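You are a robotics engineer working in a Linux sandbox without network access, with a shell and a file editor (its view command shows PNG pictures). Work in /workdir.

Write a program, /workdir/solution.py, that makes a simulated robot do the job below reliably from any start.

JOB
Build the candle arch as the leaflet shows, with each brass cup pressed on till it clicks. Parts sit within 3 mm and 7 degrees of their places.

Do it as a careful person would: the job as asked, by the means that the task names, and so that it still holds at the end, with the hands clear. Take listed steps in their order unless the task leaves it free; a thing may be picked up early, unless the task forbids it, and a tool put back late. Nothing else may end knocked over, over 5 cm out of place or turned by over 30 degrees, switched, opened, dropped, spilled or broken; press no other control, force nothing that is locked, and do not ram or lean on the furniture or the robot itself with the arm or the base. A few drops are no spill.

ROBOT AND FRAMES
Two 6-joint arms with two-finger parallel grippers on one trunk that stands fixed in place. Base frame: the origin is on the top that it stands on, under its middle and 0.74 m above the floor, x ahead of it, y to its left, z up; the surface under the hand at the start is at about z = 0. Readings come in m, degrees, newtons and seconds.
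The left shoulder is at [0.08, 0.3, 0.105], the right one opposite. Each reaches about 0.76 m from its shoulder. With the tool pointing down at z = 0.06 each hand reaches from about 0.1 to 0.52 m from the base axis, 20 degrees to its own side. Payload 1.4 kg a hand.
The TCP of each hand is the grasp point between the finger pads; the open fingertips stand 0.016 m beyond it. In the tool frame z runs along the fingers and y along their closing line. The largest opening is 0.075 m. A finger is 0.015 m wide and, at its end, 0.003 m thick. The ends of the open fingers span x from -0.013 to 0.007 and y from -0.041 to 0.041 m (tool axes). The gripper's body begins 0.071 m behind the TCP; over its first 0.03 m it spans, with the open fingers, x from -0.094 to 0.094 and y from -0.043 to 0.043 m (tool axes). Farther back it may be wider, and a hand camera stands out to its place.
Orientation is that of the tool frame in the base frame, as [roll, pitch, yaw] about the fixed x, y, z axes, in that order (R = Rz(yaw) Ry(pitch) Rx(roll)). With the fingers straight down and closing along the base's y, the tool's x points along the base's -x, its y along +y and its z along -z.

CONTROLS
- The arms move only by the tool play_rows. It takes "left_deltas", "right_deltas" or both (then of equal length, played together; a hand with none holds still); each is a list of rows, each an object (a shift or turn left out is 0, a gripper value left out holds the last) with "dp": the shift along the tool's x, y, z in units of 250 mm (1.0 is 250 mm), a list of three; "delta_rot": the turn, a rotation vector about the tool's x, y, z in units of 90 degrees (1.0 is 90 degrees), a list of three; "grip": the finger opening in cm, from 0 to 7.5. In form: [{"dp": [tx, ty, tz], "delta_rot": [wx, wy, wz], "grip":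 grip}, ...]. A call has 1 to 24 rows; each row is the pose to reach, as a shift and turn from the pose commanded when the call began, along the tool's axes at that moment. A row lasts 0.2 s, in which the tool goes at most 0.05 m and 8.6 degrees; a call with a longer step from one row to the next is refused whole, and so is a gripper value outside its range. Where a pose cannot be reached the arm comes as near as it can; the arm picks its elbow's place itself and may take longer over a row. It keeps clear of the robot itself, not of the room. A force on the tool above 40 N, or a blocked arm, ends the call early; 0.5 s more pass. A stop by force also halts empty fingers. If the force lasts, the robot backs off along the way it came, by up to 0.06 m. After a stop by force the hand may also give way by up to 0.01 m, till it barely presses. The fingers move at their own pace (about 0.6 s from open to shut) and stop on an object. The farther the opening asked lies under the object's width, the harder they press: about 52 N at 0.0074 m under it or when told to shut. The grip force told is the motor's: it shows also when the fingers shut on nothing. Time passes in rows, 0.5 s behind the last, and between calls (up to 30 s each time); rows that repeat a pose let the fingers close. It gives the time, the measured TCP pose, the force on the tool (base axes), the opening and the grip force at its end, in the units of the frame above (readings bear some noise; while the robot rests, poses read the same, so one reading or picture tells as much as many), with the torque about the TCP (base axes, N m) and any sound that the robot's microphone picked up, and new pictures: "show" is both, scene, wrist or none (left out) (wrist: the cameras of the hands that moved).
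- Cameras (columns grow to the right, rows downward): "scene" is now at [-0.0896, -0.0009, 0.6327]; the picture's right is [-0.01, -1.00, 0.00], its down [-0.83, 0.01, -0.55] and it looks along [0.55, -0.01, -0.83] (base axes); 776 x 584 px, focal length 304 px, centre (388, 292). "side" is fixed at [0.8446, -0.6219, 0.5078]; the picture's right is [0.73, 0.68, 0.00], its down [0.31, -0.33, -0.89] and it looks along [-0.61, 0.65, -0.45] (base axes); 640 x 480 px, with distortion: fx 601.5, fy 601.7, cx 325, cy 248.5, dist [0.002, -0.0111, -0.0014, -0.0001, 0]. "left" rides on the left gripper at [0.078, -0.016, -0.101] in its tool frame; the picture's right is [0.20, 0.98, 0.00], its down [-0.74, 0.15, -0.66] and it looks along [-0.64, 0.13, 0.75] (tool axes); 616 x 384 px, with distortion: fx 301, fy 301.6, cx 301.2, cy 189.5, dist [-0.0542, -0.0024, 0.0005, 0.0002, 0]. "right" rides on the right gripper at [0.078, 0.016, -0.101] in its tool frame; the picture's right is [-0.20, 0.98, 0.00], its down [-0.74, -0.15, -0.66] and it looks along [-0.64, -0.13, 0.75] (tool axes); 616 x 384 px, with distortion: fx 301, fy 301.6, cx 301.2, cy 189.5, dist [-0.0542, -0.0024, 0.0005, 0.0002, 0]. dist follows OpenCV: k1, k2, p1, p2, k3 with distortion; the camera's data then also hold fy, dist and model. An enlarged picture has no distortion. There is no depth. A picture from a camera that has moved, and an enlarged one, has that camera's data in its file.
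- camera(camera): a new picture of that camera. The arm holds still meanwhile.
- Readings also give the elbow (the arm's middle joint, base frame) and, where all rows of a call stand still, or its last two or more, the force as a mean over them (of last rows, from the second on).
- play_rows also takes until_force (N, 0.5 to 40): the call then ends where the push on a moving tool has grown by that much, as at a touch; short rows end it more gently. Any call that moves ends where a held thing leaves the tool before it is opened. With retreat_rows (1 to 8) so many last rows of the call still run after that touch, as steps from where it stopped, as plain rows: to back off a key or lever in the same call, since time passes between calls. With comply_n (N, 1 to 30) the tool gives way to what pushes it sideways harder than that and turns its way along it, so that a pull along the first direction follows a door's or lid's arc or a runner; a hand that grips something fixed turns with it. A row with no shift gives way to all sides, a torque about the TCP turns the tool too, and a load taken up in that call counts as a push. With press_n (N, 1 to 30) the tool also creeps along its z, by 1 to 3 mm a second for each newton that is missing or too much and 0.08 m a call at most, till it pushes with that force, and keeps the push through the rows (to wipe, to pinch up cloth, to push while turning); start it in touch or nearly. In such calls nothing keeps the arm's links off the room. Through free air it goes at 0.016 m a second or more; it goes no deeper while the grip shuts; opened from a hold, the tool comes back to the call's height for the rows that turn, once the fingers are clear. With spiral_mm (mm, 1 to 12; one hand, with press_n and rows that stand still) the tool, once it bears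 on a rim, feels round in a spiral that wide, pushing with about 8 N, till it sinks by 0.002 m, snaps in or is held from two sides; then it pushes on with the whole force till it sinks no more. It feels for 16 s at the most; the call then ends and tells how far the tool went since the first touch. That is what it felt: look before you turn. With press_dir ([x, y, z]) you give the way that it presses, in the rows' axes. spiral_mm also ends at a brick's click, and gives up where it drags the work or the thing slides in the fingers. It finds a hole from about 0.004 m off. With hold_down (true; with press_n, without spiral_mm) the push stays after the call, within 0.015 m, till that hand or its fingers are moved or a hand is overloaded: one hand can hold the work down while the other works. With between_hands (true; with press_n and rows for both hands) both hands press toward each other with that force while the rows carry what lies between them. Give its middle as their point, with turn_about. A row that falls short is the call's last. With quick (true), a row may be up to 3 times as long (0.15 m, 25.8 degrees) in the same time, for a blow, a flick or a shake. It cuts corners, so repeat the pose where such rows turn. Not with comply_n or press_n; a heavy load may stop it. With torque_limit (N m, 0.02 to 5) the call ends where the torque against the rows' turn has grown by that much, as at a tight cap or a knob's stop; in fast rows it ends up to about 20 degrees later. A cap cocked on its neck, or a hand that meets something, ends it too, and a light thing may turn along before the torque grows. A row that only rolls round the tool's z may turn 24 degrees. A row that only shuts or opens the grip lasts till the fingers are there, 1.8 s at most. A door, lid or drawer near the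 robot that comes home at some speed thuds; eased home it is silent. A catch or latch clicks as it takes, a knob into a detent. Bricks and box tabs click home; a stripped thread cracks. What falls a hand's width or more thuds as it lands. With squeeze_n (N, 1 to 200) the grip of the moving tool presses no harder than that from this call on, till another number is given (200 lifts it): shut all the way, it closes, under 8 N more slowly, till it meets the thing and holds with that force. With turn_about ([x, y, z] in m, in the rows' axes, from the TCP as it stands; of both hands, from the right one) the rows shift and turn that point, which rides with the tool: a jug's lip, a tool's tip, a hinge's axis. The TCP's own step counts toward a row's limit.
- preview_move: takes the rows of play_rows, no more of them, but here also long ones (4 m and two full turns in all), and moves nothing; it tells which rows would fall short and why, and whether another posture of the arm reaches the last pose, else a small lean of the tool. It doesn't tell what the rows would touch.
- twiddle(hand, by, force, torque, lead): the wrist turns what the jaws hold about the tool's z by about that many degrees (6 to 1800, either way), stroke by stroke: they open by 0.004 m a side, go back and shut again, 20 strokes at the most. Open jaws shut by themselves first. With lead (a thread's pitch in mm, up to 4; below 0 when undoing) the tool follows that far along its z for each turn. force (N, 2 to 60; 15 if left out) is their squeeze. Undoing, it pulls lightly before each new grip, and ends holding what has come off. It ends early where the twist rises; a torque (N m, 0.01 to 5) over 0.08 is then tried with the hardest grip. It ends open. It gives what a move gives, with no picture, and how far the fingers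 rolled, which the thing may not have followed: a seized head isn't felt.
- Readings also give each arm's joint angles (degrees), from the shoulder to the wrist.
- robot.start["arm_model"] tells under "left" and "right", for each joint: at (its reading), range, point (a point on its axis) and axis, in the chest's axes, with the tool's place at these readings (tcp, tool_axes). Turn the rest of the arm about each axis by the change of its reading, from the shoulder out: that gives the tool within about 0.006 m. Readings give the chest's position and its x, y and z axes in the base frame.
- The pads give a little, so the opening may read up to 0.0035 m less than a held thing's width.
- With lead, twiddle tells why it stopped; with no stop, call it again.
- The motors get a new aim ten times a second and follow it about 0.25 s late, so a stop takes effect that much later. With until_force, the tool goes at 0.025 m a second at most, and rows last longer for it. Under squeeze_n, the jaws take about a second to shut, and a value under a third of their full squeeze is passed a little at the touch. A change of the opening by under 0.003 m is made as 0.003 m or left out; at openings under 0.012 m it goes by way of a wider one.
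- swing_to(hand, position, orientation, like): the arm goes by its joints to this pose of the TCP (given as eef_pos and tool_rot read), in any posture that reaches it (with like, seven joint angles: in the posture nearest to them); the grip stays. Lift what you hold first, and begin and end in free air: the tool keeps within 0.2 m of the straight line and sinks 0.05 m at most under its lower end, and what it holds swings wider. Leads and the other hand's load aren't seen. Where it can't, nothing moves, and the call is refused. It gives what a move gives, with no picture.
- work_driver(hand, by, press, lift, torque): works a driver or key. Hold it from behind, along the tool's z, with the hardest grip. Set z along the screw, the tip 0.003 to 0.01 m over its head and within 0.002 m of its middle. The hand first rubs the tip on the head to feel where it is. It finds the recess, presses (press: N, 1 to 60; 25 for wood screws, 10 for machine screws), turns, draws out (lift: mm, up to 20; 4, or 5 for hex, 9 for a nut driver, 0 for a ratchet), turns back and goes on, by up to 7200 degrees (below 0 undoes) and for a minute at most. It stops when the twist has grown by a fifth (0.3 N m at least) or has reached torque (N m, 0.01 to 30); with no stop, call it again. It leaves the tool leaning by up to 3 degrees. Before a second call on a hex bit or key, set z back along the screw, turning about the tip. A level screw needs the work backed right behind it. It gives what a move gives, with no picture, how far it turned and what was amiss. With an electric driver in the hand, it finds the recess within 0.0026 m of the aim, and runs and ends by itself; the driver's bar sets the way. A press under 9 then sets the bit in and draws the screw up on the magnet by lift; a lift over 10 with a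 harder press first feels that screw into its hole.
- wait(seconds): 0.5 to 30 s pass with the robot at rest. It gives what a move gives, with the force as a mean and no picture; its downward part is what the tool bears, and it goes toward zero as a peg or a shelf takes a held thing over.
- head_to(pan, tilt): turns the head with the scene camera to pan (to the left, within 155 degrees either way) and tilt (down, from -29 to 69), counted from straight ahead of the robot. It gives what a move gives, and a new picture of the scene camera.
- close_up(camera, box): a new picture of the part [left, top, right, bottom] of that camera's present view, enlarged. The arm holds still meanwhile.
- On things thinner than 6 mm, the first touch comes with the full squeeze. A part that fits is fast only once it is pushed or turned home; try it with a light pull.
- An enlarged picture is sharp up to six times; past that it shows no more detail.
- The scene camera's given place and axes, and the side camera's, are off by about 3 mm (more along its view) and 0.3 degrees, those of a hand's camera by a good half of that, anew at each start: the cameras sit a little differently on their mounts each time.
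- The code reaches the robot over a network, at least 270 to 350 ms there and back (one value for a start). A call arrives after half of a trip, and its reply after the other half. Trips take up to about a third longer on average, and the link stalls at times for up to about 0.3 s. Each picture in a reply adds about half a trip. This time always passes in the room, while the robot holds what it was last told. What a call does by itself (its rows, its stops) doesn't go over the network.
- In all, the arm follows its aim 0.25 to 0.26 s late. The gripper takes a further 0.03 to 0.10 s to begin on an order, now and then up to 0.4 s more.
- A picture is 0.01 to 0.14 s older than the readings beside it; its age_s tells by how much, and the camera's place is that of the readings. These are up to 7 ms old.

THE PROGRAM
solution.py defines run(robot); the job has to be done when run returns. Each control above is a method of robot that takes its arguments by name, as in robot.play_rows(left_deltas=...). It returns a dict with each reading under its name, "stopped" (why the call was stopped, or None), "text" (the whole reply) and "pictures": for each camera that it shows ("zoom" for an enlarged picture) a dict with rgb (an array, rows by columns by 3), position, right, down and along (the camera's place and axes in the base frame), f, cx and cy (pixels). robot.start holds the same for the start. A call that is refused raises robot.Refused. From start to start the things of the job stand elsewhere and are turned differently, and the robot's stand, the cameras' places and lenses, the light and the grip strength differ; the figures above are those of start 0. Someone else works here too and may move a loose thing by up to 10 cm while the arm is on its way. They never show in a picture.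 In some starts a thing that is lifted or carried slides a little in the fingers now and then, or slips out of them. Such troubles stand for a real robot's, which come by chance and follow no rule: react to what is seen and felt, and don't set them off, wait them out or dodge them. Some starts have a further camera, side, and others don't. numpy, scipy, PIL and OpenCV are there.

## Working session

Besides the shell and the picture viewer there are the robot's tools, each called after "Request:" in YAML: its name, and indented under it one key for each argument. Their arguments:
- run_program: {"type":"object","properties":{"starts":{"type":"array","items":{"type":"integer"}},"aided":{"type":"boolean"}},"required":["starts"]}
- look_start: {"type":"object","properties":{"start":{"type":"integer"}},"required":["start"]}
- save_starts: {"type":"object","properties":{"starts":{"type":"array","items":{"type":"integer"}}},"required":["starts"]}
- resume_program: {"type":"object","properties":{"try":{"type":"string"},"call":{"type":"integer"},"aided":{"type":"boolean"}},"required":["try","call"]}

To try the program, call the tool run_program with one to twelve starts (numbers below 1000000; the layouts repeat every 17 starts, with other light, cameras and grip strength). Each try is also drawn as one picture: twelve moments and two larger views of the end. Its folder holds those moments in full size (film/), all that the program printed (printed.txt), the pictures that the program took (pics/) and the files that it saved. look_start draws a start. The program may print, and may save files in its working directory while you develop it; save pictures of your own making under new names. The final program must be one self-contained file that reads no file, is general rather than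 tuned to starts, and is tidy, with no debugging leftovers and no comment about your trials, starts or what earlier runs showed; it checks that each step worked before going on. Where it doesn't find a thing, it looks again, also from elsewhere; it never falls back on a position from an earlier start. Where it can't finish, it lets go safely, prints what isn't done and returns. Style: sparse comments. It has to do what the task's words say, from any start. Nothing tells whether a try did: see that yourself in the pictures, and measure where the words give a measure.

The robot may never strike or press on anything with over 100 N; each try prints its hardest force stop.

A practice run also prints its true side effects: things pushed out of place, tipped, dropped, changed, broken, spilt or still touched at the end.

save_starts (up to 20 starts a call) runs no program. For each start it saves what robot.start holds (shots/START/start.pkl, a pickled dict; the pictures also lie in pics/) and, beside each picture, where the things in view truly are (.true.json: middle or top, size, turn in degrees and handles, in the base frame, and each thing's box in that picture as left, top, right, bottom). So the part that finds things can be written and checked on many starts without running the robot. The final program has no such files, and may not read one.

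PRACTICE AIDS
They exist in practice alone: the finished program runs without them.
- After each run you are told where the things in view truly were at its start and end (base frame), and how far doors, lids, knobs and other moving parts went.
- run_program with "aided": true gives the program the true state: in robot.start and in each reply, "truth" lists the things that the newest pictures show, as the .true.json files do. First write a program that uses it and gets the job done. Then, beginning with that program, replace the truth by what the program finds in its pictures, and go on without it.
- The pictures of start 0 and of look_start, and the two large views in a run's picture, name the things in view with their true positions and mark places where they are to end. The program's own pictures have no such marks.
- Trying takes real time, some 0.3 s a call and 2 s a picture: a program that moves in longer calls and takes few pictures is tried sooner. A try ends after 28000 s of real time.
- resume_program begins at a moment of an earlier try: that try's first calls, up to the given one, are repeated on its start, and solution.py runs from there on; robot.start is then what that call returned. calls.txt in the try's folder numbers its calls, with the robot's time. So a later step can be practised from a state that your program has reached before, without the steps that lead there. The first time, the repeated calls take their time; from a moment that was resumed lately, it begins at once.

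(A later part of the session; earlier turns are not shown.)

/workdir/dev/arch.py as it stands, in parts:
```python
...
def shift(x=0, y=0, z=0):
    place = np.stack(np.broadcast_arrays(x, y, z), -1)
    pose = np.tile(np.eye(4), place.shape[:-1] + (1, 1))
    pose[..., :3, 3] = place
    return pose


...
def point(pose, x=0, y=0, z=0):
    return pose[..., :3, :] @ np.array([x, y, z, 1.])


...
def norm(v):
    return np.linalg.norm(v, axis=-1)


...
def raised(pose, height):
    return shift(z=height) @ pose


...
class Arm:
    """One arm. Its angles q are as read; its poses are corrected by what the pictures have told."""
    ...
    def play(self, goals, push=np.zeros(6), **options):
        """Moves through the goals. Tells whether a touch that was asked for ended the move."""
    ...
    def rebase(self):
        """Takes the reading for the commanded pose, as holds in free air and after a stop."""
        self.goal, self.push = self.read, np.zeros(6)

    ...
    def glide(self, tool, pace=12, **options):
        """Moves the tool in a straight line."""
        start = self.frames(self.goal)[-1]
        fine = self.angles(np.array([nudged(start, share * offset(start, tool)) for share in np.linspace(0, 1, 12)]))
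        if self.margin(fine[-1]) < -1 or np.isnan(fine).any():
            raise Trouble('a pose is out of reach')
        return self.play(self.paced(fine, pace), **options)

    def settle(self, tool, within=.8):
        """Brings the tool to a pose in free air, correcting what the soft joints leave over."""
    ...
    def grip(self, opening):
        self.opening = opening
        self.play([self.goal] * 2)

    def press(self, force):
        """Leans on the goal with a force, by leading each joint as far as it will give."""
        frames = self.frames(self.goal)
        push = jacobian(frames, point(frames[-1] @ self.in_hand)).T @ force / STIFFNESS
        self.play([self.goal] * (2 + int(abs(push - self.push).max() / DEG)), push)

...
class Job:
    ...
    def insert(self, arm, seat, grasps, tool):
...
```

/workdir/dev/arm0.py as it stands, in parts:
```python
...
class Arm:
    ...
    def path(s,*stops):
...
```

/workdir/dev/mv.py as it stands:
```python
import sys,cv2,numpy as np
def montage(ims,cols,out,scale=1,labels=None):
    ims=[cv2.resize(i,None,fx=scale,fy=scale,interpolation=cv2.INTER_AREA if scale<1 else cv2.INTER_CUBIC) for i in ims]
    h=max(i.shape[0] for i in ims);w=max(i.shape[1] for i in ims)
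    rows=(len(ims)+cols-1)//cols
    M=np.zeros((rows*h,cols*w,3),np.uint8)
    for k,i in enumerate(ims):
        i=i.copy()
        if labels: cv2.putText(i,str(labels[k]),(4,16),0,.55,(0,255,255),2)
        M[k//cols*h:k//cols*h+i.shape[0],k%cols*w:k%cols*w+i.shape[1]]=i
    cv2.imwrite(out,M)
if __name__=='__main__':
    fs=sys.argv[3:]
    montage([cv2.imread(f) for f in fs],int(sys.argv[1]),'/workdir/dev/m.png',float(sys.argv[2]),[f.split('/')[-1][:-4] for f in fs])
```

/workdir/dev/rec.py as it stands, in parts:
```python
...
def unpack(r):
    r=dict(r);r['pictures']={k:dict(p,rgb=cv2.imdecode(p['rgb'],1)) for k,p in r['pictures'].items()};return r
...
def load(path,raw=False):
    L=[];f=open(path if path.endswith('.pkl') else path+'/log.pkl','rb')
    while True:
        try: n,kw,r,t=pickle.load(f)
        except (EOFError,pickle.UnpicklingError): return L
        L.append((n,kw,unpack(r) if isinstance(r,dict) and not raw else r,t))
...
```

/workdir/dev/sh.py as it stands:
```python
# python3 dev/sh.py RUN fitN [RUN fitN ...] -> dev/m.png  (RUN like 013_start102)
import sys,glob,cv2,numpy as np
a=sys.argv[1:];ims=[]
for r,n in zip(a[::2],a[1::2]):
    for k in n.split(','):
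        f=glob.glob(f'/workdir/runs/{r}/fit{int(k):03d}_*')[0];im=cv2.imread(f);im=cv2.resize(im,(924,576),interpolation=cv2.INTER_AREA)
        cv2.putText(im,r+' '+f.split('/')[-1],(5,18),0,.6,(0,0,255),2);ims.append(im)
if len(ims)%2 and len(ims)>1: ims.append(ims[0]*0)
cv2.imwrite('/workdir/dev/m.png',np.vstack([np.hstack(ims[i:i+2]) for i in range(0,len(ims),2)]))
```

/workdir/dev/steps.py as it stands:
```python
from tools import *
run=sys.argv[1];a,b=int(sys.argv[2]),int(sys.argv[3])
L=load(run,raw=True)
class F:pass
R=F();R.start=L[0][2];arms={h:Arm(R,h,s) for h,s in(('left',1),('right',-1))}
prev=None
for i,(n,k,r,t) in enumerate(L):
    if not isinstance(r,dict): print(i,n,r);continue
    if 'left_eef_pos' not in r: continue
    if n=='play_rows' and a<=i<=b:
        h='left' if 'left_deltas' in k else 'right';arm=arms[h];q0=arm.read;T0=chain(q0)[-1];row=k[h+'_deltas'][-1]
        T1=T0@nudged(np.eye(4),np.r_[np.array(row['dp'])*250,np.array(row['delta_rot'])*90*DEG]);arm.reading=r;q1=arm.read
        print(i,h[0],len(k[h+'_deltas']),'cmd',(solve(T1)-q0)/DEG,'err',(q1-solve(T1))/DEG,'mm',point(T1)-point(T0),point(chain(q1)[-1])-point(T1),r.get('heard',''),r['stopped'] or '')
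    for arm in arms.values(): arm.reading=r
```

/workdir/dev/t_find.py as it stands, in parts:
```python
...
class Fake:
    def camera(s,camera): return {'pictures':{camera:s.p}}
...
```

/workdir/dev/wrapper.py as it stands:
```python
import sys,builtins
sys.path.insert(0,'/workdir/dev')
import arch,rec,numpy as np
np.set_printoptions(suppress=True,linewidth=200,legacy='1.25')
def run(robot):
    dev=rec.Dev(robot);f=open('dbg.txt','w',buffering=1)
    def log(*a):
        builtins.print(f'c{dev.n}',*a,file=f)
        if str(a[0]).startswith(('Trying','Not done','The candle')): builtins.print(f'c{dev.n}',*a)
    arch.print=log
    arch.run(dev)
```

```bash
cd /workdir
cat > solution.py <<'E'
import sys
sys.path.insert(0,'/workdir/dev')
import rec,numpy as np
from arch import *
np.set_printoptions(suppress=True,linewidth=200,precision=1,legacy='1.25')
def state(r): return [(t['name'][:4],*np.round(np.array(t['centre'])*1000).astype(int).tolist(),t['tilt']) for t in r.get('truth',[]) if 'column' in t['name'] or 'foot' in t['name']]
def cup(r): return [(*np.round(np.array(t['centre'])*1000).astype(int).tolist(),t['tilt']) for t in r.get('truth',[]) if 'cup' in t['name'] and t['centre'][2]>.05]
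def run(robot):
    L=rec.load('/workdir/runs/013_start102',raw=True)
    class F:pass
    R=F();R.start=L[0][2]
    arm=Arm(R,'left',1);arm.robot=robot;arm.reading=robot.start;arm.rebase();arm.opening=0
    T=shift(1.5,-.7)@arm.tool;rng=np.random.default_rng(3);last=state(robot.camera(camera='scene'));f=open('dbg.txt','w',buffering=1)
    inhand=np.zeros(3)
    for i in range(36):
        an=rng.uniform(0,6.3);d=np.array([np.cos(an),np.sin(an)])*(1+i/12)
        arm.settle(shift(*d,rng.uniform(-1,1))@shift(*inhand)@T,.7);a=point(arm.tool)-point(T)-inhand
        c0=cup(robot.camera(camera='scene'))
        arm.opening=30;arm.play([arm.goal]*3,show='scene');r=arm.reading;s=state(r);c1=cup(r);c2=None
        if c1 and c1[0][2]>75:
            arm.settle(shift(*inhand)@T,.7);c2=cup(robot.camera(camera='scene'))
        ch=[y for x,y in zip(last,s) if max(abs(np.array(x[1:])-y[1:]))>1.5];last=s
        print(i,a,round(norm(a[:2]),1),c0,c1,c2,r.get('heard',''),ch,file=f)
        c=c2 or c1
        if not c: break
        arm.opening=36
        arm.settle(raised(T,c[0][2]-82),.7);arm.grip(0);inhand=point(arm.tool)-point(raised(T,c[0][2]-82))
        arm.glide(raised(arm.tool,12))
E
```

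```text
(no output)
```

Request:
resume_program:
  try: "013_start102"
  call: 219
  aided: true

```text
start 102: the program ran to its end; ended at 669 s after 196 calls; force stops 0; side effects: none; picture: runs/017_start102/film.png
truly, at the start (base frame, m): candle arch foot middle [0.35, 0.021, 0.014], turned -85.0 degrees; short column middle [0.396, 0.473, 0.027], turned 143.0 degrees; medium column middle [0.328, 0.192, 0.029], turned 3.0 degrees; tall column middle [0.34, 0.345, 0.06], turned -90.0 degrees; medium column middle [0.367, 0.265, 0.047], turned 146.0 degrees; short column middle [0.239, 0.215, 0.027], turned 50.0 degrees; wooden heart middle [0.272, 0.425, 0.034], turned -90.0 degrees; wooden star middle [0.272, 0.345, 0.039], turned -90.0 degrees; wooden heart middle [0.272, 0.265, 0.034], turned -90.0 degrees; arch candle middle [0.422, -0.187, 0.052], turned -93.0 degrees; arch candle middle [0.419, -0.235, 0.052], turned -93.0 degrees; arch candle middle [0.417, -0.283, 0.052], turned -93.0 degrees; arch candle middle [0.414, -0.331, 0.052], turned -93.0 degrees; arch candle middle [0.412, -0.379, 0.052], turned -93.0 degrees; brass candle cup middle [0.279, -0.194, 0.022], turned -93.0 degrees; brass candle cup middle [0.16, -0.371, 0.014], turned -97.0 degrees
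truly, at the end (base frame, m): candle arch foot middle [0.351, 0.02, 0.014], turned -85.0 degrees; short column middle [0.378, -0.098, 0.039], turned 65.0 degrees; medium column middle [0.373, -0.038, 0.051], turned 51.0 degrees; tall column middle [0.368, 0.022, 0.064], turned -145.0 degrees; medium column middle [0.363, 0.082, 0.051], turned 119.0 degrees; short column middle [0.357, 0.141, 0.039], turned 70.0 degrees; wooden heart middle [0.316, 0.108, 0.04], turned 94.0 degrees; wooden star middle [0.324, 0.018, 0.045], turned 95.0 degrees; wooden heart middle [0.332, -0.072, 0.04], turned -85.0 degrees; arch candle middle [0.422, -0.187, 0.052], turned -93.0 degrees; arch candle middle [0.419, -0.235, 0.052], turned -93.0 degrees; arch candle middle [0.417, -0.283, 0.052], turned -93.0 degrees; arch candle middle [0.414, -0.331, 0.052], turned -93.0 degrees; arch candle middle [0.412, -0.379, 0.052], turned -93.0 degrees; brass candle cup middle [0.444, 0.11, 0.014], turned -7.0 degrees; brass candle cup middle [0.16, -0.371, 0.014], turned -97.0 degrees
```

```bash
cd /workdir && cut -c1-130 $(ls -d runs/*_start102 | tail -1)/dbg.txt
```

```text
0 [ 0.7  0.7 -1. ] 1.0 [(358, 141, 81, 1)] [(357, 141, 73, 0)] None  []
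1 [ 0.2 -0.4  1.2] 0.5 [(358, 141, 83, 0)] [(357, 141, 73, 0)] None  []
2 [0.4 0.9 1.1] 1.0 [(358, 143, 81, 0)] [(357, 142, 73, 0)] None  []
3 [-1.2 -0.1  0.2] 1.2 [(357, 142, 82, 1)] [(357, 141, 73, 0)] None  []
4 [-0.6 -0.8 -1.9] 1.0 [(357, 142, 80, 1)] [(357, 141, 73, 0)] None  []
5 [-1.4  0.8 -0.3] 1.6 [(356, 142, 82, 0)] [(357, 142, 73, 0)] None  []
6 [-1.1 -0.   0.7] 1.1 [(357, 142, 82, 0)] [(357, 141, 73, 0)] None  []
7 [-0.1 -2.   1. ] 2.0 [(358, 140, 83, 0)] [(357, 142, 73, 0)] None  []
8 [0.2 1.5 1.2] 1.5 [(358, 143, 84, 0)] [(358, 141, 73, 0)] None  []
9 [-0.4 -1.6 -0.7] 1.7 [(357, 139, 81, 0)] [(357, 142, 73, 0)] None  []
10 [2.5 0.4 1.6] 2.5 [(360, 141, 84, 1)] [(358, 141, 73, 0)] None  []
11 [-0.8  1.8 -0.6] 2.0 [(357, 143, 81, 0)] [(358, 141, 73, 0)] None  []
12 [ 1.1 -1.5  0.7] 1.9 [(360, 140, 82, 1)] [(357, 142, 73, 0)] None  []
13 [-1.9  0.4  0.9] 1.9 [(355, 142, 83, 0)] [(357, 141, 73, 0)] None  []
14 [ 0.9  1.6 -1.9] 1.8 [(359, 142, 80, 1)] [(357, 141, 73, 0)] None  []
15 [-2.   1.2 -0.5] 2.4 [(355, 143, 81, 0)] [(357, 142, 73, 0)] None  []
16 [-1.  -2.3  1.2] 2.5 [(356, 139, 83, 1)] [(357, 142, 73, 0)] None  []
17 [ 0.2  3.4 -0.5] 3.4 [(357, 144, 81, 0)] [(358, 141, 73, 0)] None  []
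18 [-0.7  2.7 -0.6] 2.8 [(357, 142, 81, 0)] [(357, 141, 73, 0)] None  []
19 [-0.3 -2.7 -0.9] 2.7 [(358, 139, 80, 1)] [(357, 141, 73, 0)] None  []
20 [ 1.6 -2.2  1.4] 2.7 [(359, 141, 83, 0)] [(357, 141, 73, 0)] None  []
21 [-1.5 -2.9  0.2] 3.3 [(356, 139, 82, 0)] [(357, 141, 73, 0)] None  []
22 [-2.8  1.   0.7] 2.9 [(355, 143, 82, 0)] [(357, 141, 73, 0)] None  []
23 [ 2.3 -2.4 -1. ] 3.3 [(360, 139, 81, 0)] [(357, 141, 73, 0)] None  []
24 [ 1.3 -2.5  0.5] 2.8 [(360, 138, 84, 0)] [] None  []
```

```bash
cd /workdir
cp dev/wrapper.py solution.py
g(){ sed -n "$2" runs/013_start$1/printed.txt | grep -v -E "travel|^review|^fixture|hold tight|    fit |BEST" | cut -c1-175; echo ...; }
g 106 '95,121p'; g 108 '225,238p'; g 117 '250,275p'; g 110 '440,474p'
```

```text
  down True [ 0.9 -0.6 13.5] [-1.9  3.1 -0.5]
    [fit004 call 56]
insert star share 0.87 0.96 0.96 hold [ 0.6  0.1 -0.5 -0.1  0.4 -0.2] foot [-0.1  0.1] owner [0. 0.] q [-53.  17.  -2.  65.  -3.  27.]
  above [ 0.2 -0.1 21.2]
  down True [ 0.1 -0.5 13.4] [-2.4  1.8 -0.7]
  press 15 [ 0.9 -1.  11.5] [-3.7  1.6 12.9]
  eased [ 0.  -0.  13.6] [-3.1  2.2 -1.5]
  press 25 [1.3 2.6 9.8] [-1.4 -0.4 20.2]
  press 35 [1.6 6.9 5.6] [-0.8 -1.  22.6]
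  eased [-0.7  3.3 12.2] [-0.1 -1.6  0.1]
    [fit005 call 65]
insert star share 0.71 0.98 0.98 hold [ 0.6 -0.1  1.9 -0.2 19.6  0. ] foot [0.3 0.3] owner [0. 0.] q [-53.  17.  -2.  65.  -4.  27.]
  above [ 0.5 -0.5 19.9]
  down True [ 0.8 -0.1 12.9] [-2.2  1.7 -0.4]
  press 15 [ 0.9 -1.2 11.2] [-3.3  2.5 14.7]
  eased [ 0.6  1.1 14.1] [-1.6  1.3 -1.6]
  press 25 [ 2.9 -2.6  7.8] [-1.2  2.4 22. ]
  press 35 [ 4.1 -6.1  4. ] [-1.3  2.1 28.8]
  eased [ 0.6  1.  13.2] [-2.3  1.8 -0.1]
    [fit006 call 75]
insert star share 0.66 0.97 0.97 hold [-0.3 -0.1  0.7 -0.1  1.9  0. ] foot [ 0.2 -0.2] owner [0. 0.] q [-48.   1.  20.  43. -15.  30.]
  above [-0.4 -0.6 20.7]
  down True [-0.4 -0.3 15. ] [-0.3 -0.5  0.1]
Trying again, since the star does not go in.
...
  down True [-0.3 -0.8 15. ] [ 0.1 -0.4 -0.7]
    [fit011 call 115]
insert heart share 0.66 0.92 0.92 hold [ 0.2 -0.   0.1 -0.1 -0.3 -0. ] foot [-0.3 -0.6] owner [0. 0.] q [ -15.    2.   29.   74.   51. -100.]
  above [-0.   0.  19.5]
  down True [-0.5  0.1  1.9] [ 0.   0.3 -0.8]
  press 15 [ 1.3 -0.7  0.1] [-0.6 -1.3 16.7]
  eased [0.2 1.1 2.3] [-0.8  1.  -1.6]
  press 25 [ 2.  -1.8 -1.2] [-0.3 -0.7 21.4]
  press 35 [ 3.5 -5.2 -4.8] [ 1.5 -0.1 25.1]
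  eased [1.1 0.3 1.4] [-1.8  1.6 -0.6]
    [fit012 call 125]
  left 0.57 0.0 [-0.   0.1  4.4  0.2 -0.   0. ] foot [-0.5 -0.9]
Trying again, since the heart does not sit right.
...
  press 23 [-0.  -1.1 -4.3] [-0.9 -1.3 22.8]
  eased [-1.3  0.1 -1.2] [ 0.5 -1.2 -0.6]
    [fit029 call 241]
  left 0.68 0.0 [ 0.1  0.1 -0.8  1.4  0.3  0. ] foot [-0.7 -0.1]
plan right 21 cost 0.6 direct
    [fit030 call 243]
pick cup [ 331.  -393.6   22.3] moved [-0.6  0.8 -0.1] share 0.51 122 q [-19.  -4.  29.  48.  -2.   0.]
  gap 24.2 miss [-0.7  0.  -0.9] force [-1.6  0.8  0.2]
    [fit031 call 250]
insert cup share 0.6 0.79 0.77 hold [ 3.9 -0.3 -3.2 -0.1  0.5  0. ] foot [0.2 0.5] owner [ 0.9 -0.3] q [ 5. -4. 17. 61. -2. -1.]
  above [-3.  -0.6 11.4]
  down True [-2.9 -0.8  3.3] [-1.7 -0.3  2. ]
  press 15 [-3.3 -1.5  1.7] [-2.9 -0.8 15.3]
  press 23 [-3.8 -0.6  0.2] [-2.4 -0.4 20.8]
  press 31 [-4.7 -1.  -2.1] [-2.7 -0.1 23.3]
  press 39 [-10.9  -0.8  -6. ] [-1.5 -0.8 22.4]
  press 47 [-17.2  -0.7 -10.3] [-2.8  0.5 21.7]
  press 55 [-21.2  -0.9 -12.6] [-3.  -0.3 25.9]
  eased [-5.3 -0.7  2.1] [-0.1 -1.   0.4]
    [fit032 call 261]
insert cup share 0.42 0.08 0.78 hold [  1.3   0.2   6.    0.  -16.3   0. ] foot [1.4 0.2] owner [0.2 0.5] q [ 6. -7. 20. 59. -2. -1.]
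Trying again, since the short column is not where it was.
...
  eased [-1.7 -1.1 11.6] [-2.7 -0.7 -3.6]
  press 25 [-4.4 -5.   6.7] [-1.7 -0.6 22.7]
  press 35 [ 0.  -0.  -5.1] [ 0.3  1.3 12.4]
  eased [0.4 0.2 9.8] [-0.8  0.  -2.4]
    [fit058 call 406]
insert candle share 0.72 0.66 0.51 hold [ 0.   0.1 -0.2 -0.1 -1.2  0. ] foot [ 0.2 -0.4] owner [ 0.6 -0.3] q [ 49.  28. -38.  82.  -0.  -0.]
  above [ 0.3 -0.  21. ]
  down True [ 0.7  0.3 10.8] [-3.4 -2.5 -1.9]
  press 15 [-0.6 -4.6  8.1] [-4.3 -3.3 15. ]
  eased [-0.5  0.1 10.8] [-0.6  0.1  2.9]
  press 25 [-1.6 -9.2  5.9] [-3.9 -2.3 23.7]
  press 35 [ -1.2 -15.3   0.2] [-3.6 -3.2 26.5]
  eased [-1.2 -3.4 10.3] [-2.8 -2.8 -1.2]
    [fit059 call 417]
insert candle share 0.76 0.65 0.53 hold [-0.2  0.  -0.1 -0.  -0.1  0. ] foot [ 0.3 -0.1] owner [ 0.4 -0.2] q [ 49.  28. -38.  82.   0.  -0.]
  above [ 0.4  1.1 21.6]
  down True [ 1.   1.7 11.1] [-2.  -2.1 -1.6]
  press 15 [ 4.1 -0.7  8. ] [-1.4 -2.1 13.1]
  eased [ 2.4  1.5 11.3] [-0.7 -0.4 -0.4]
  press 25 [ 7.4 -3.9  6.1] [-1.6 -2.3 23.3]
  press 35 [ 10.4 -10.5   0.6] [-1.4 -2.7 25. ]
  eased [ 2.7  0.8 10.9] [0.4 0.6 1.4]
    [fit060 call 429]
insert candle share 0.75 0.58 0.51 hold [-0.2  0.1 -0.5 -0.1 -0.3  0. ] foot [-0.1  0.4] owner [ 0.1 -0.6] q [ 49.  30. -40.  83.  -1.  -0.]
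  above [-0.4 -1.2 17.8]
  down True [-0.9 -2.3 10.9] [-4.2 -3.4 -1.9]
  press 15 [-3.7 -3.2  8.1] [-2.  -2.3 15.6]
  eased [-2.5 -2.  10. ] [-3.9 -3.2  0.5]
  press 25 [ -0.7 -11.1   5. ] [-3.6 -2.6 22.7]
  press 35 [-2.  -5.9 -1.9] [-1.4 -1.8 23.7]
  eased [-1.1  0.6  9. ] [-2.  -0.7 -0.2]
Trying again, since the candle does not go in.
...
```

```bash
cd /workdir && python3 dev/sh.py 013_start106 4 013_start110 59 013_start117 31 013_start108 12
```

```text
(no output)
```

View /workdir/dev/m.png

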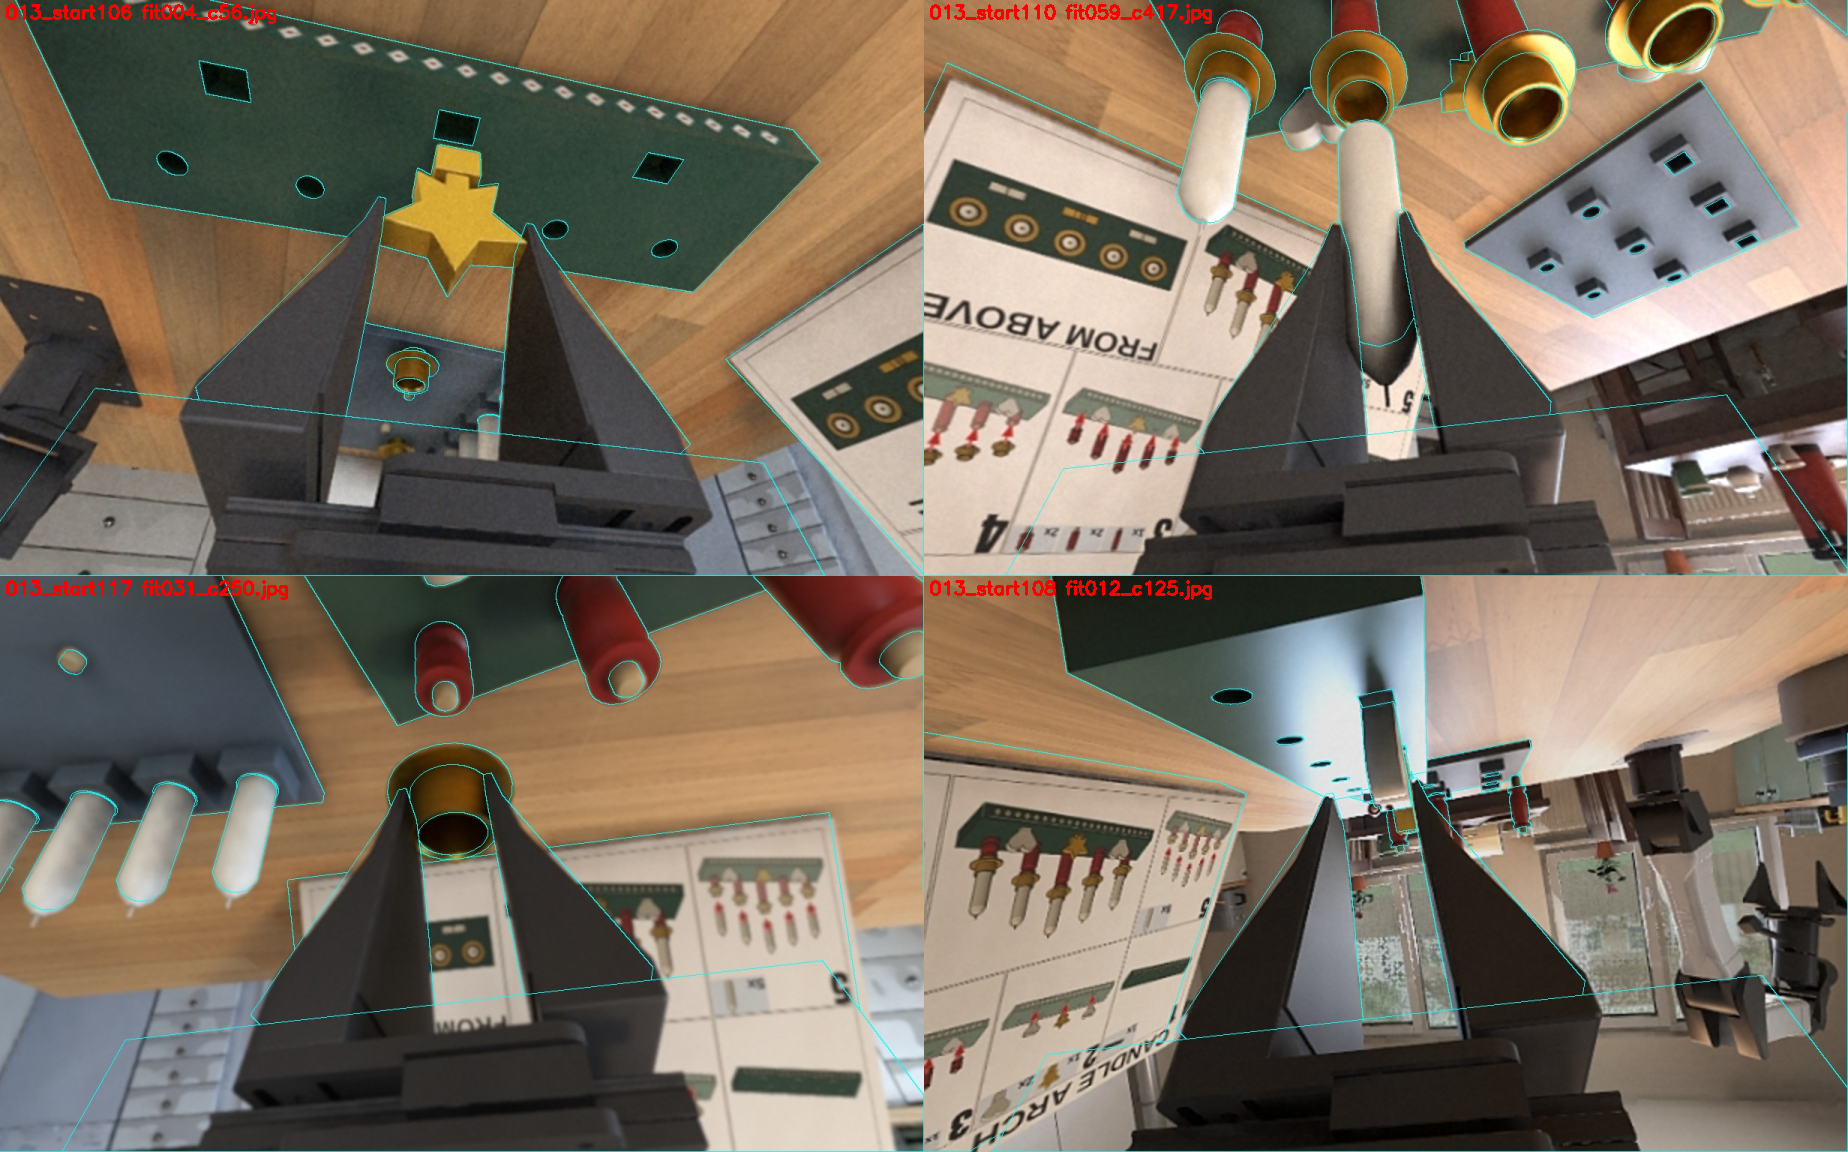

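```bash
cd /workdir && cp dev/arch.py dev/arch13.py && cat > dev/replay.py <<'E'
# replays a run-013 log with the code of that run, and pickles the job's state before each look
import sys,os,pickle,copyreg,builtins;sys.path.insert(0,'/workdir/dev')
from tools import *
run=sys.argv[1];L=load('/workdir/runs/'+run,raw=True);from rec import unpack
os.makedirs('/tmp/st/'+run,exist_ok=True)
class R:
    class Refused(Exception):pass
    def __init__(s): s.n=0;s.start=unpack(L[0][2])
    def __reduce__(s): return (int,())
    def __getattr__(s,n):
        if n=='snap' or n.startswith('__'): raise AttributeError
        def call(**k):
            s.n+=1;assert L[s.n][0]==n,(s.n,n,L[s.n][0]);return unpack(L[s.n][2])
        return call
r=R();A.print=lambda *a:None
def dump(tag,*x):
    keep=[a.reading for a in x[0].arms]
    for a in x[0].arms: a.reading={k:v for k,v in a.reading.items() if k!='pictures'}
    pickle.dump(x,open(f'/tmp/st/{run}/{r.n:04d}_{tag}.pkl','wb'))
for name in ('check_hold','pick','align','push_home'):
    def wrap(f,name=name):
        def g(s,*a):
            if not(name=='align' and len(a)>4): dump(name,s,*[x for x in a if not isinstance(x,Grasps)])
            return f(s,*a)
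        return g
    setattr(Job,name,wrap(getattr(Job,name)))
A.run(r)
E
export OMP_NUM_THREADS=1 OPENBLAS_NUM_THREADS=1
(for s in 110 106 113 102 105; do python3 dev/replay.py 013_start$s; done >/tmp/r1.log 2>&1 &) ; (for s in 117 108 104 109 112; do python3 dev/replay.py 013_start$s; done > /tmp/r2.log 2>&1 &)
g(){ sed -n "$2" runs/013_start$1/printed.txt | grep -v -E "^review|^fixture|hold tight|    fit |BEST" | cut -c1-165; echo ...; }
g 104 '176,181p;497,503p;620,627p;657,664p'; g 102 '715,719p'; g 108 '560,564p'; g 112 '249,253p;408,419p'
```

```text
put down [-0.7  0.6 -0.1 -0.3  0.2  0.2] [210. 313.  11.] 90 [-0.6  0.1  0.9]
plan left 59 cost 3.1 direct
    travel left 4 [29. 28.] 28.0 4.6
    [fit016 call 154]
pick short column [207.9 339.8  10.8] moved [-2.1 -0.2 -0.2] share 0.75 98 q [ 55.  24.  26.  81. -24. -26.]
Trying again, since the fingers met something on the way to the short column.
  down True [-0.8  0.5  9.2] [ 0.8 -0.2  1. ]
    [fit049 call 370]
insert cup share 0.65 0.84 0.78 hold [  0.2  -0.1  -1.1  -0.  -12.6   0. ] foot [-0.2 -0.2] owner [ 0.1 -0.1] q [35. -1.  3. 73. -2. -0.]
  above [-0.1 -0.6 10.2]
  down True [-0.7 -0.8  7.5] [ 0.6 -0.7 -0.4]
Trying again, since a pose is out of reach.
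  above [ 0.2  0.3 11.2]
  down True [0.4 2.1 4.8] [1.4 0.3 1. ]
    [fit061 call 457]
insert cup share 0.62 0.81 0.76 hold [-0.1 -0.1  0.1 -0.   0.1  0. ] foot [ 0.1 -0.4] owner [0.4 0. ] q [34. -2.  3. 72. -1. -1.]
  above [-0.2 -0.2 10.9]
  down True [-0.1  0.1  5.2] [-0.7  0.  -0.2]
Trying again, since the cup does not go in.
    [fit063 call 478]
search: missing [] looks at []
plan right 21 cost 0.8 direct
    travel right 8 [40. 22.] 22.0 5.4
    [fit064 call 481]
pick cup [149.5  78.7  13.6] moved [-2.   0.3  0.1] share 0.69 122 q [79. 19.  4. 47. -1. -3.]
  !! None stopped in row 1 (right hand): the force on the tool passed its limit at 40 N (the readings are from after the stop); the commanded pose is now the measure
Trying again, since the right arm was stopped: stopped in row 1 (right hand): the force on the tool passed its limit at 40 N (the readings are from after the stop); 
...
    travel right 35 [22.  9.] 9.0 4.8
    [fit063 call 472]
pick cup [ 160.5 -367.4   14. ] moved [ 0.7 -0.4 -0.1] share 0.53 120 q [-16. -47.  56.  68. -19.  42.]
  gap 0.0 miss [ 0.2  0.  15.5] force [-0.5  0.   1.9]
Trying again, since the fingers missed the cup.
...
    travel right 24 [22. 13.] 13.0 2.9
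    [fit049 call 386]
pick cup [ 180.2 -469.3   13.8] moved [ 1.6 -0.2  0.1] share 0.55 122 q [-45. -27.  47.  53.  -3.   2.]
  gap 0.0 miss [12.3 -0.  46.5] force [ 3.5 -2.3  7.4]
Trying again, since the fingers missed the cup.
...
plan left 50 cost 0.6 direct
    travel left 14 [20. 23.] 20.0 3.5
    [fit017 call 141]
pick medium column [367.1 403.2  47. ] moved [-0.1 -0.1 -0. ] share 0.0 96 q [19.  0. 15. 56.  1. -2.]
Trying again, since the medium column is not where it was.
    [fit019 call 164]
pick medium column [ 234.2 -119.1   60.5] moved [-1.5  1.1 -0.4] share 0.72 106 q [-85.  17.   3.  45.  41. -58.]
  gap 21.0 miss [ 0.3 -0.  -0.1] force [-0.9  1.4  0.7]
    travel left 5 [-8. 13.] -8.0 15.2
    [fit020 call 173]
put down [-2.2 -3.4 12.2 -1.7  1.   0.1] [170. 339.  11.] 90 [-1.7  4.  11.8]
plan left 63 cost 4.1 direct
    travel left 30 [28. 13.] 13.0 14.2
    [fit021 call 183]
pick medium column [170.  298.3  10.8] moved [-0.  -1.7 -0.2] share 0.33 110 q [-59.  -7.  45.  74.  15.  31.]
Trying again, since the medium column is not where it was.
...
```

```bash
cd /workdir && export OMP_NUM_THREADS=1 OPENBLAS_NUM_THREADS=1; grep -n -E "^pick|^  left|BEST|^search|^insert" runs/013_start112/printed.txt | sed -E 's/np.float64//g' | cut -c1-150 | sed -n '1,42p'; python3 dev/steps.py runs/013_start104 155 157 | cut -c1-200;  python3 dev/steps.py runs/013_start104 482 485 | cut -c1-200; python3 dev/steps.py runs/013_start108 387 392 | cut -c1-250
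```

```text
33:   BEST cup [ 224.5 -214.6   17.1] 32 [((0.67), (174.5), 32), ((0.58), (88.6), 156), ((0.44), (23.9), 12), ((0.43), (21.9), 112)] 9
40:   BEST cup [ 214.4 -336.7   13.9] 1 [((0.65), (143.4), 1), ((0.61), (104.3), 8), ((0.39), (31.9), 180), ((0.47), (26.7), 27)] 6
47:   BEST cup [ 331.8 -248.1   22.4] 1 [((0.7), (157.5), 1), ((0.51), (66.4), 25), ((0.39), (29.8), 179), ((0.41), (13.4), 77)] 6
54:   BEST cup [ 331.5 -379.1   22. ] 1 [((0.75), (208.0), 1), ((0.62), (64.0), 179), ((0.61), (51.3), 14), ((0.5), (32.5), 27)] 6
61:   BEST cup [ 162.  -429.1   13.6] 1 [((0.63), (98.7), 1), ((0.5), (46.9), 12), ((0.35), (13.3), 180), ((0.36), (8.3), 36)] 6
70:   BEST medium column [403.  127.2  10.8] 90 [((0.61), (128.3), 90), ((0.47), (92.2), 90), ((0.38), (36.6), 90), ((0.37), (32.0), 90)] 8
104:   BEST medium column [416.9 205.3  46.8] 0 [((0.54), (82.7), 0), ((0.57), (80.3), 0), ((0.58), (80.1), 0), ((0.56), (75.7), 0)] 33
110:   BEST short column [271.8 420.4  26.9] 1 [((0.7), (105.1), 1), ((0.43), (46.6), 144), ((0.42), (42.7), 145), ((0.4), (39.9), 36)] 5
115:   BEST short column [367.9 402.3  35.2] 0 [((0.58), (72.0), 0), ((0.44), (36.0), 2), ((0.35), (27.2), 151), ((0.35), (24.4), 25)] 4
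116:search: missing [] looks at [[224.0, -215.0, 17.0], [403.0, 127.0, 11.0], [417.0, 205.0, 47.0]]
130:   BEST cup [ 224.6 -214.8   16.8] 31 [((0.67), (177.5), 31), ((0.48), (36.0), 18), ((0.35), (16.1), 52), ((0.4), (10.0), 1)] 8
135:   BEST medium column [404.8 127.6   9.4] 90 [((0.66), (162.8), 90), ((0.51), (123.1), 91), ((0.57), (92.3), 93), ((0.48), (83.8), 88)] 4
164:   BEST medium column [407.  201.3  51.7] 154 [((0.43), (76.5), 154), ((0.43), (74.4), 154), ((0.42), (74.2), 154), ((0.42), (73.3), 154)] 28
167:   BEST medium column [367.9 402.3  47. ] 0 [((0.85), (210.1), 0), ((0.85), (177.3), 0)] 2
168:search: missing [] looks at []
172:pick star [270.7 294.2  39. ] moved [0.1 0.8 0. ] share 0.85 91 q [ -2. -24.  37.  58.   1.   0.]
177:insert star share 0.86 0.98 0.98 hold [ 0.8  0.4 -0.5 -0.7  0.3  0. ] foot [-1.  0.] owner [0. 0.] q [-57.  12.   3.  56.   5. -19.]
183:  left 0.74 0.0 [-0.   0.  -0.3 -1.5 -0.2  0. ] foot [-0.3  0.5]
187:pick heart [270.  214.3  34. ] moved [-0.6  0.1  0. ] share 0.94 78 q [-22. -12.  30.  61.   3. -19.]
192:insert heart share 0.91 0.92 0.92 hold [ 0.4  0.3 -0.3  0.4  0.6 -0. ] foot [-0.4 -1. ] owner [0. 0.] q [-41.  14.   1.  63.   0.  -4.]
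198:  left 0.82 0.0 [-0.2  0.   0.7 -1.6 -1.3  0. ] foot [-0.3 -0.3]
202:pick heart [270.9 373.6  34. ] moved [0.5 0.3 0. ] share 0.83 83 q [ 24. -13.  32.  65.   8. -64.]
207:insert heart share 0.84 0.92 0.92 hold [ 0.   0.1 -0.1  0.   0.4  0. ] foot [0.5 0.2] owner [0. 0.] q [-71.  28. -17.  70.  -7.  56.]
213:  left 0.93 0.0 [ 0.1 -0.   1.8  0.1  0.4  0. ] foot [1.4 0.9]
217:pick short column [271.7 420.9  26.6] moved [-0.2  0.8 -0.2] share 0.78 90 q [ 31. -16.  36.  51.   1.   2.]
222:insert short column share 0.69 0.96 0.96 hold [-0.6  0.2 -0.  -0.1  1.4  0. ] foot [-1.3 -1.1] owner [0. 0.] q [-36.  17.  -0.  54.  -0.   1.]
228:  left 0.82 0.66 [ 0.1  0.  -1.   1.6  0.1  0. ] foot [ 0.2 -0.2]
232:pick short column [367.1 403.2  35.2] moved [-0.2  0.8 -0. ] share 0.85 55 q [ 16. -13.  36.  35.   8. -12.]
237:insert short column share 0.6 0.94 0.94 hold [-0.1  0.2 -0.2 -0.  -0.1  0. ] foot [0.6 0.8] owner [0. 0.] q [-70.  18.  -1.  38.   1.  -1.]
242:insert short column share 0.62 0.94 0.94 hold [-0.   0.1  0.  -0.1 -0.   0. ] foot [-0.2  0.5] owner [0. 0.] q [-69.  19.  -1.  37.   1.  -2.]
248:  left 0.46 0.07 [ 0.1 -0.1 -1.2  0.8  0.3  0. ] foot [-0.2 -1. ]
252:pick medium column [367.1 403.2  47. ] moved [-0.1 -0.1 -0. ] share 0.0 96 q [19.  0. 15. 56.  1. -2.]
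297:   BEST medium column [ 227.6 -116.7   74.8] 177 [((0.61), (36.8), 177), ((0.53), (35.1), 159), ((0.51), (33.7), 168), ((0.48), (33.0), 162)] 19
298:search: missing [] looks at [[228.0, -117.0, 75.0]]
327:   BEST medium column [407.6 201.4  39.3] 139 [((0.44), (59.8), 139), ((0.46), (58.1), 142), ((0.45), (58.0), 141), ((0.57), (56.9), 115)] 26
358:   BEST medium column [417.9 205.7  46.1] 0 [((0.55), (61.8), 0), ((0.56), (49.9), 1), ((0.54), (49.0), 1), ((0.53), (48.9), 0)] 30
359:search: missing [] looks at [[408.0, 201.0, 39.0]]
391:   BEST medium column [416.7 205.2  38.3] 119 [((0.38), (43.1), 119), ((0.37), (42.8), 119), ((0.36), (38.4), 119), ((0.33), (36.1), 141)] 28
404:   BEST medium column [ 235.6 -120.1   60.9] 180 [((0.68), (31.3), 180), ((0.35), (21.3), 166), ((0.35), (18.1), 159), ((0.34), (17.7), 160)] 12
405:search: missing [] looks at []
409:pick medium column [ 234.2 -119.1   60.5] moved [-1.5  1.1 -0.4] share 0.72 106 q [-85.  17.   3.  45.  41. -58.]
418:pick medium column [170.  298.3  10.8] moved [-0.  -1.7 -0.2] share 0.33 110 q [-59.  -7.  45.  74.  15.  31.]
155 l 1 cmd [ 0.7  -0.27  0.65 -0.92  1.16 -0.37] err [-0.07  0.43 -0.33  0.16  0.14  0.19] mm [-4.2   1.97 -3.78] [ 0.1   0.63 -0.52]  
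156 l 8 cmd [-3.34  0.14  8.16 -9.23 -2.45 -2.75] err [ 0.75 -0.31 -1.83  1.88  1.02  0.03] mm [  0.34 -27.73 -27.88] [0.06 7.43 5.38]  stopped in row 8 (left hand): the force on the tool changed by a
482 r 1 cmd [ 0.37 -0.88  1.51 -1.47 -0.25  0.63] err [-0.03  0.87 -0.86  0.74  0.2  -0.49] mm [-2.4  -0.3  -0.84] [ 0.1   0.7  -1.86]  
483 r 6 cmd [ 0.08  3.13  2.44 -5.41 -0.02  0.08] err [ 0.15 -0.15 -0.15 -0.15  0.1   0.05] mm [  0.86   7.68 -29.08] [-1.06  1.82  1.88]  
484 r 1 cmd [-0.2   0.06  1.32 -1.67 -0.29  0.11] err [ 0.07 -0.12  0.31 -0.41 -0.01 -0.03] mm [ 2.1  -0.54 -5.69] [-0.4   0.24 -0.41]  
485 r 2 cmd [ 0.  0.  0. -0.  0. -0.] err [-0.02  0.05 -0.25  0.   -0.09  0.27] mm [ 0. -0. -0.] [0.4 1.2 0.9]  stopped in row 1 (right hand): the force on the tool passed its limit at 40 N (the readi
387 r 2 cmd [-3.35  0.35  3.1  -2.25  1.02 -0.35] err [ 3.37 -0.37 -3.09  2.25 -1.    0.27] mm [ -9.76  -0.79 -14.92] [ 9.76  0.89 14.92]  
388 r 2 cmd [-3.39  0.35  3.1  -2.25  0.69  0.36] err [ 3.39 -0.35 -3.1   2.25 -0.69 -0.36] mm [-10.09  -1.2  -14.87] [10.09  1.2  14.87]  
389 r 2 cmd [-3.4   0.36  3.09 -2.26  0.68  0.03] err [ 3.4  -0.36 -3.09  2.26 -0.68 -0.03] mm [-10.29  -1.43 -14.85] [10.29  1.43 14.85]  
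390 r 2 cmd [-3.4   0.36  3.09 -2.26  0.68  0.03] err [ 3.4  -0.36 -3.09  2.26 -0.68 -0.03] mm [-10.29  -1.43 -14.85] [10.29  1.43 14.85]  
391 r 6 cmd [-0.44  4.28  3.75 -8.05  0.16 -0.73] err [ 0.35 -4.23 -3.65  7.79 -0.14  0.64] mm [  7.08  -9.15 -26.51] [-6.88  8.55 26.01]  
392 r 5 cmd [ -3.71   6.15   7.28 -12.15   0.82  -0.25] err [ 3.7  -6.04 -7.35 12.21 -0.82  0.25] mm [ -2.53 -11.34 -46.67] [ 2.53 11.34 46.67]  
```

```bash
cd /workdir && export OMP_NUM_THREADS=1 OPENBLAS_NUM_THREADS=1; python3 - <<'E'
import sys;sys.path.insert(0,'dev')
from tools import *
for run,ii in (('108',(385,387,391)),('102',(471,473,474,475,476)),('104',(156,485))):
    L=load('runs/013_start'+run,raw=True)
    for i in ii:
        n,k,r,t=L[i];h='left' if 'left_deltas' in k else 'right'
        print(run,i,n,round(r['time']-L[i-1][2].get('time',0),1),r[h+'_eef_pos'],r[h+'_wrist_force'],r[h+'_finger_gap'],[l for l in r['text'].split('\n') if ':' not in l[:45] or 'short' in l or 'clear' in l])
E
python3 dev/sh.py 013_start108 49 013_start102 63 013_start104 16,64
```

```text
108 385 play_rows 828.1 [0.1823, -0.4307, 0.0694] [0.5, -1.2, 2.4] 0.0384 ["right hand out of reach, approached as far as the arm can: row 13 (row 13: the arm would meet the robot's body; short by 0.019 m and 4.0 degrees)", "right joints allow a turn about the tool's z of: [130.0, 0.0]"]
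108 387 play_rows 829.9 [0.1823, -0.4306, 0.0694] [1.2, -1.8, 3.7] 0.0384 ["right hand out of reach, approached as far as the arm can: row 1 (row 1: the arm would meet the robot's body; short by 0.009 m and 2.0 degrees)", "right joints allow a turn about the tool's z of: [130.0, 0.0]"]
108 391 play_rows 1.1 [0.1825, -0.4312, 0.0689] [1.3, -2.0, 4.9] 0.0384 ["right hand out of reach, approached as far as the arm can: row 1 (row 1: the arm would meet the robot's body; short by 0.004 m and 0.0 degrees)", "right joints allow a turn about the tool's z of: [130.0, 0.0]"]
102 471 play_rows 997.4 [0.1484, -0.3518, 0.0611] [-0.1, 0.5, 1.1] 0.0384 ["right joints allow a turn about the tool's z of: [0.0, 0.0]"]
102 473 play_rows 999.0 [0.1479, -0.3521, 0.0581] [0.0, 0.4, 1.1] 0.0384 ["right joints allow a turn about the tool's z of: [0.0, 0.0]"]
102 474 play_rows 1.9 [0.1511, -0.3581, 0.0402] [0.2, -0.3, 0.6] 0.0384 ["right hand out of reach, approached as far as the arm can: row 5 (row 5: the arm would meet the robot's body; short by 0.005 m and 0.0 degrees)", "right joints allow a turn about the tool's z of: [0.0, 0.0]"]
102 475 play_rows 1.1 [0.151, -0.3581, 0.0402] [-0.2, 0.7, 0.9] 0.0384 ["right hand out of reach, approached as far as the arm can: row 1 (row 1: the arm would meet the robot's body; short by 0.008 m and 0.0 degrees)", "right joints allow a turn about the tool's z of: [0.0, 0.0]"]
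102 476 play_rows 1.0 [0.151, -0.358, 0.0401] [-0.2, 0.2, 0.7] 0.0384 ["right hand out of reach, approached as far as the arm can: row 1 (row 1: the arm would meet the robot's body; short by 0.008 m and 0.0 degrees)", "right joints allow a turn about the tool's z of: [0.0, 0.0]"]
104 156 play_rows 2.5 [0.2155, 0.363, 0.0323] [-1.3, -1.2, 1.9] 0.0346 ["left joints allow a turn about the tool's z of: [150.0, -90.0]"]
104 485 play_rows 1.1 [0.1403, 0.0978, 0.0409] [0.9, 1.1, 1.7] 0.0245 ["right joints allow a turn about the tool's z of: [120.0, -120.0]"]
```

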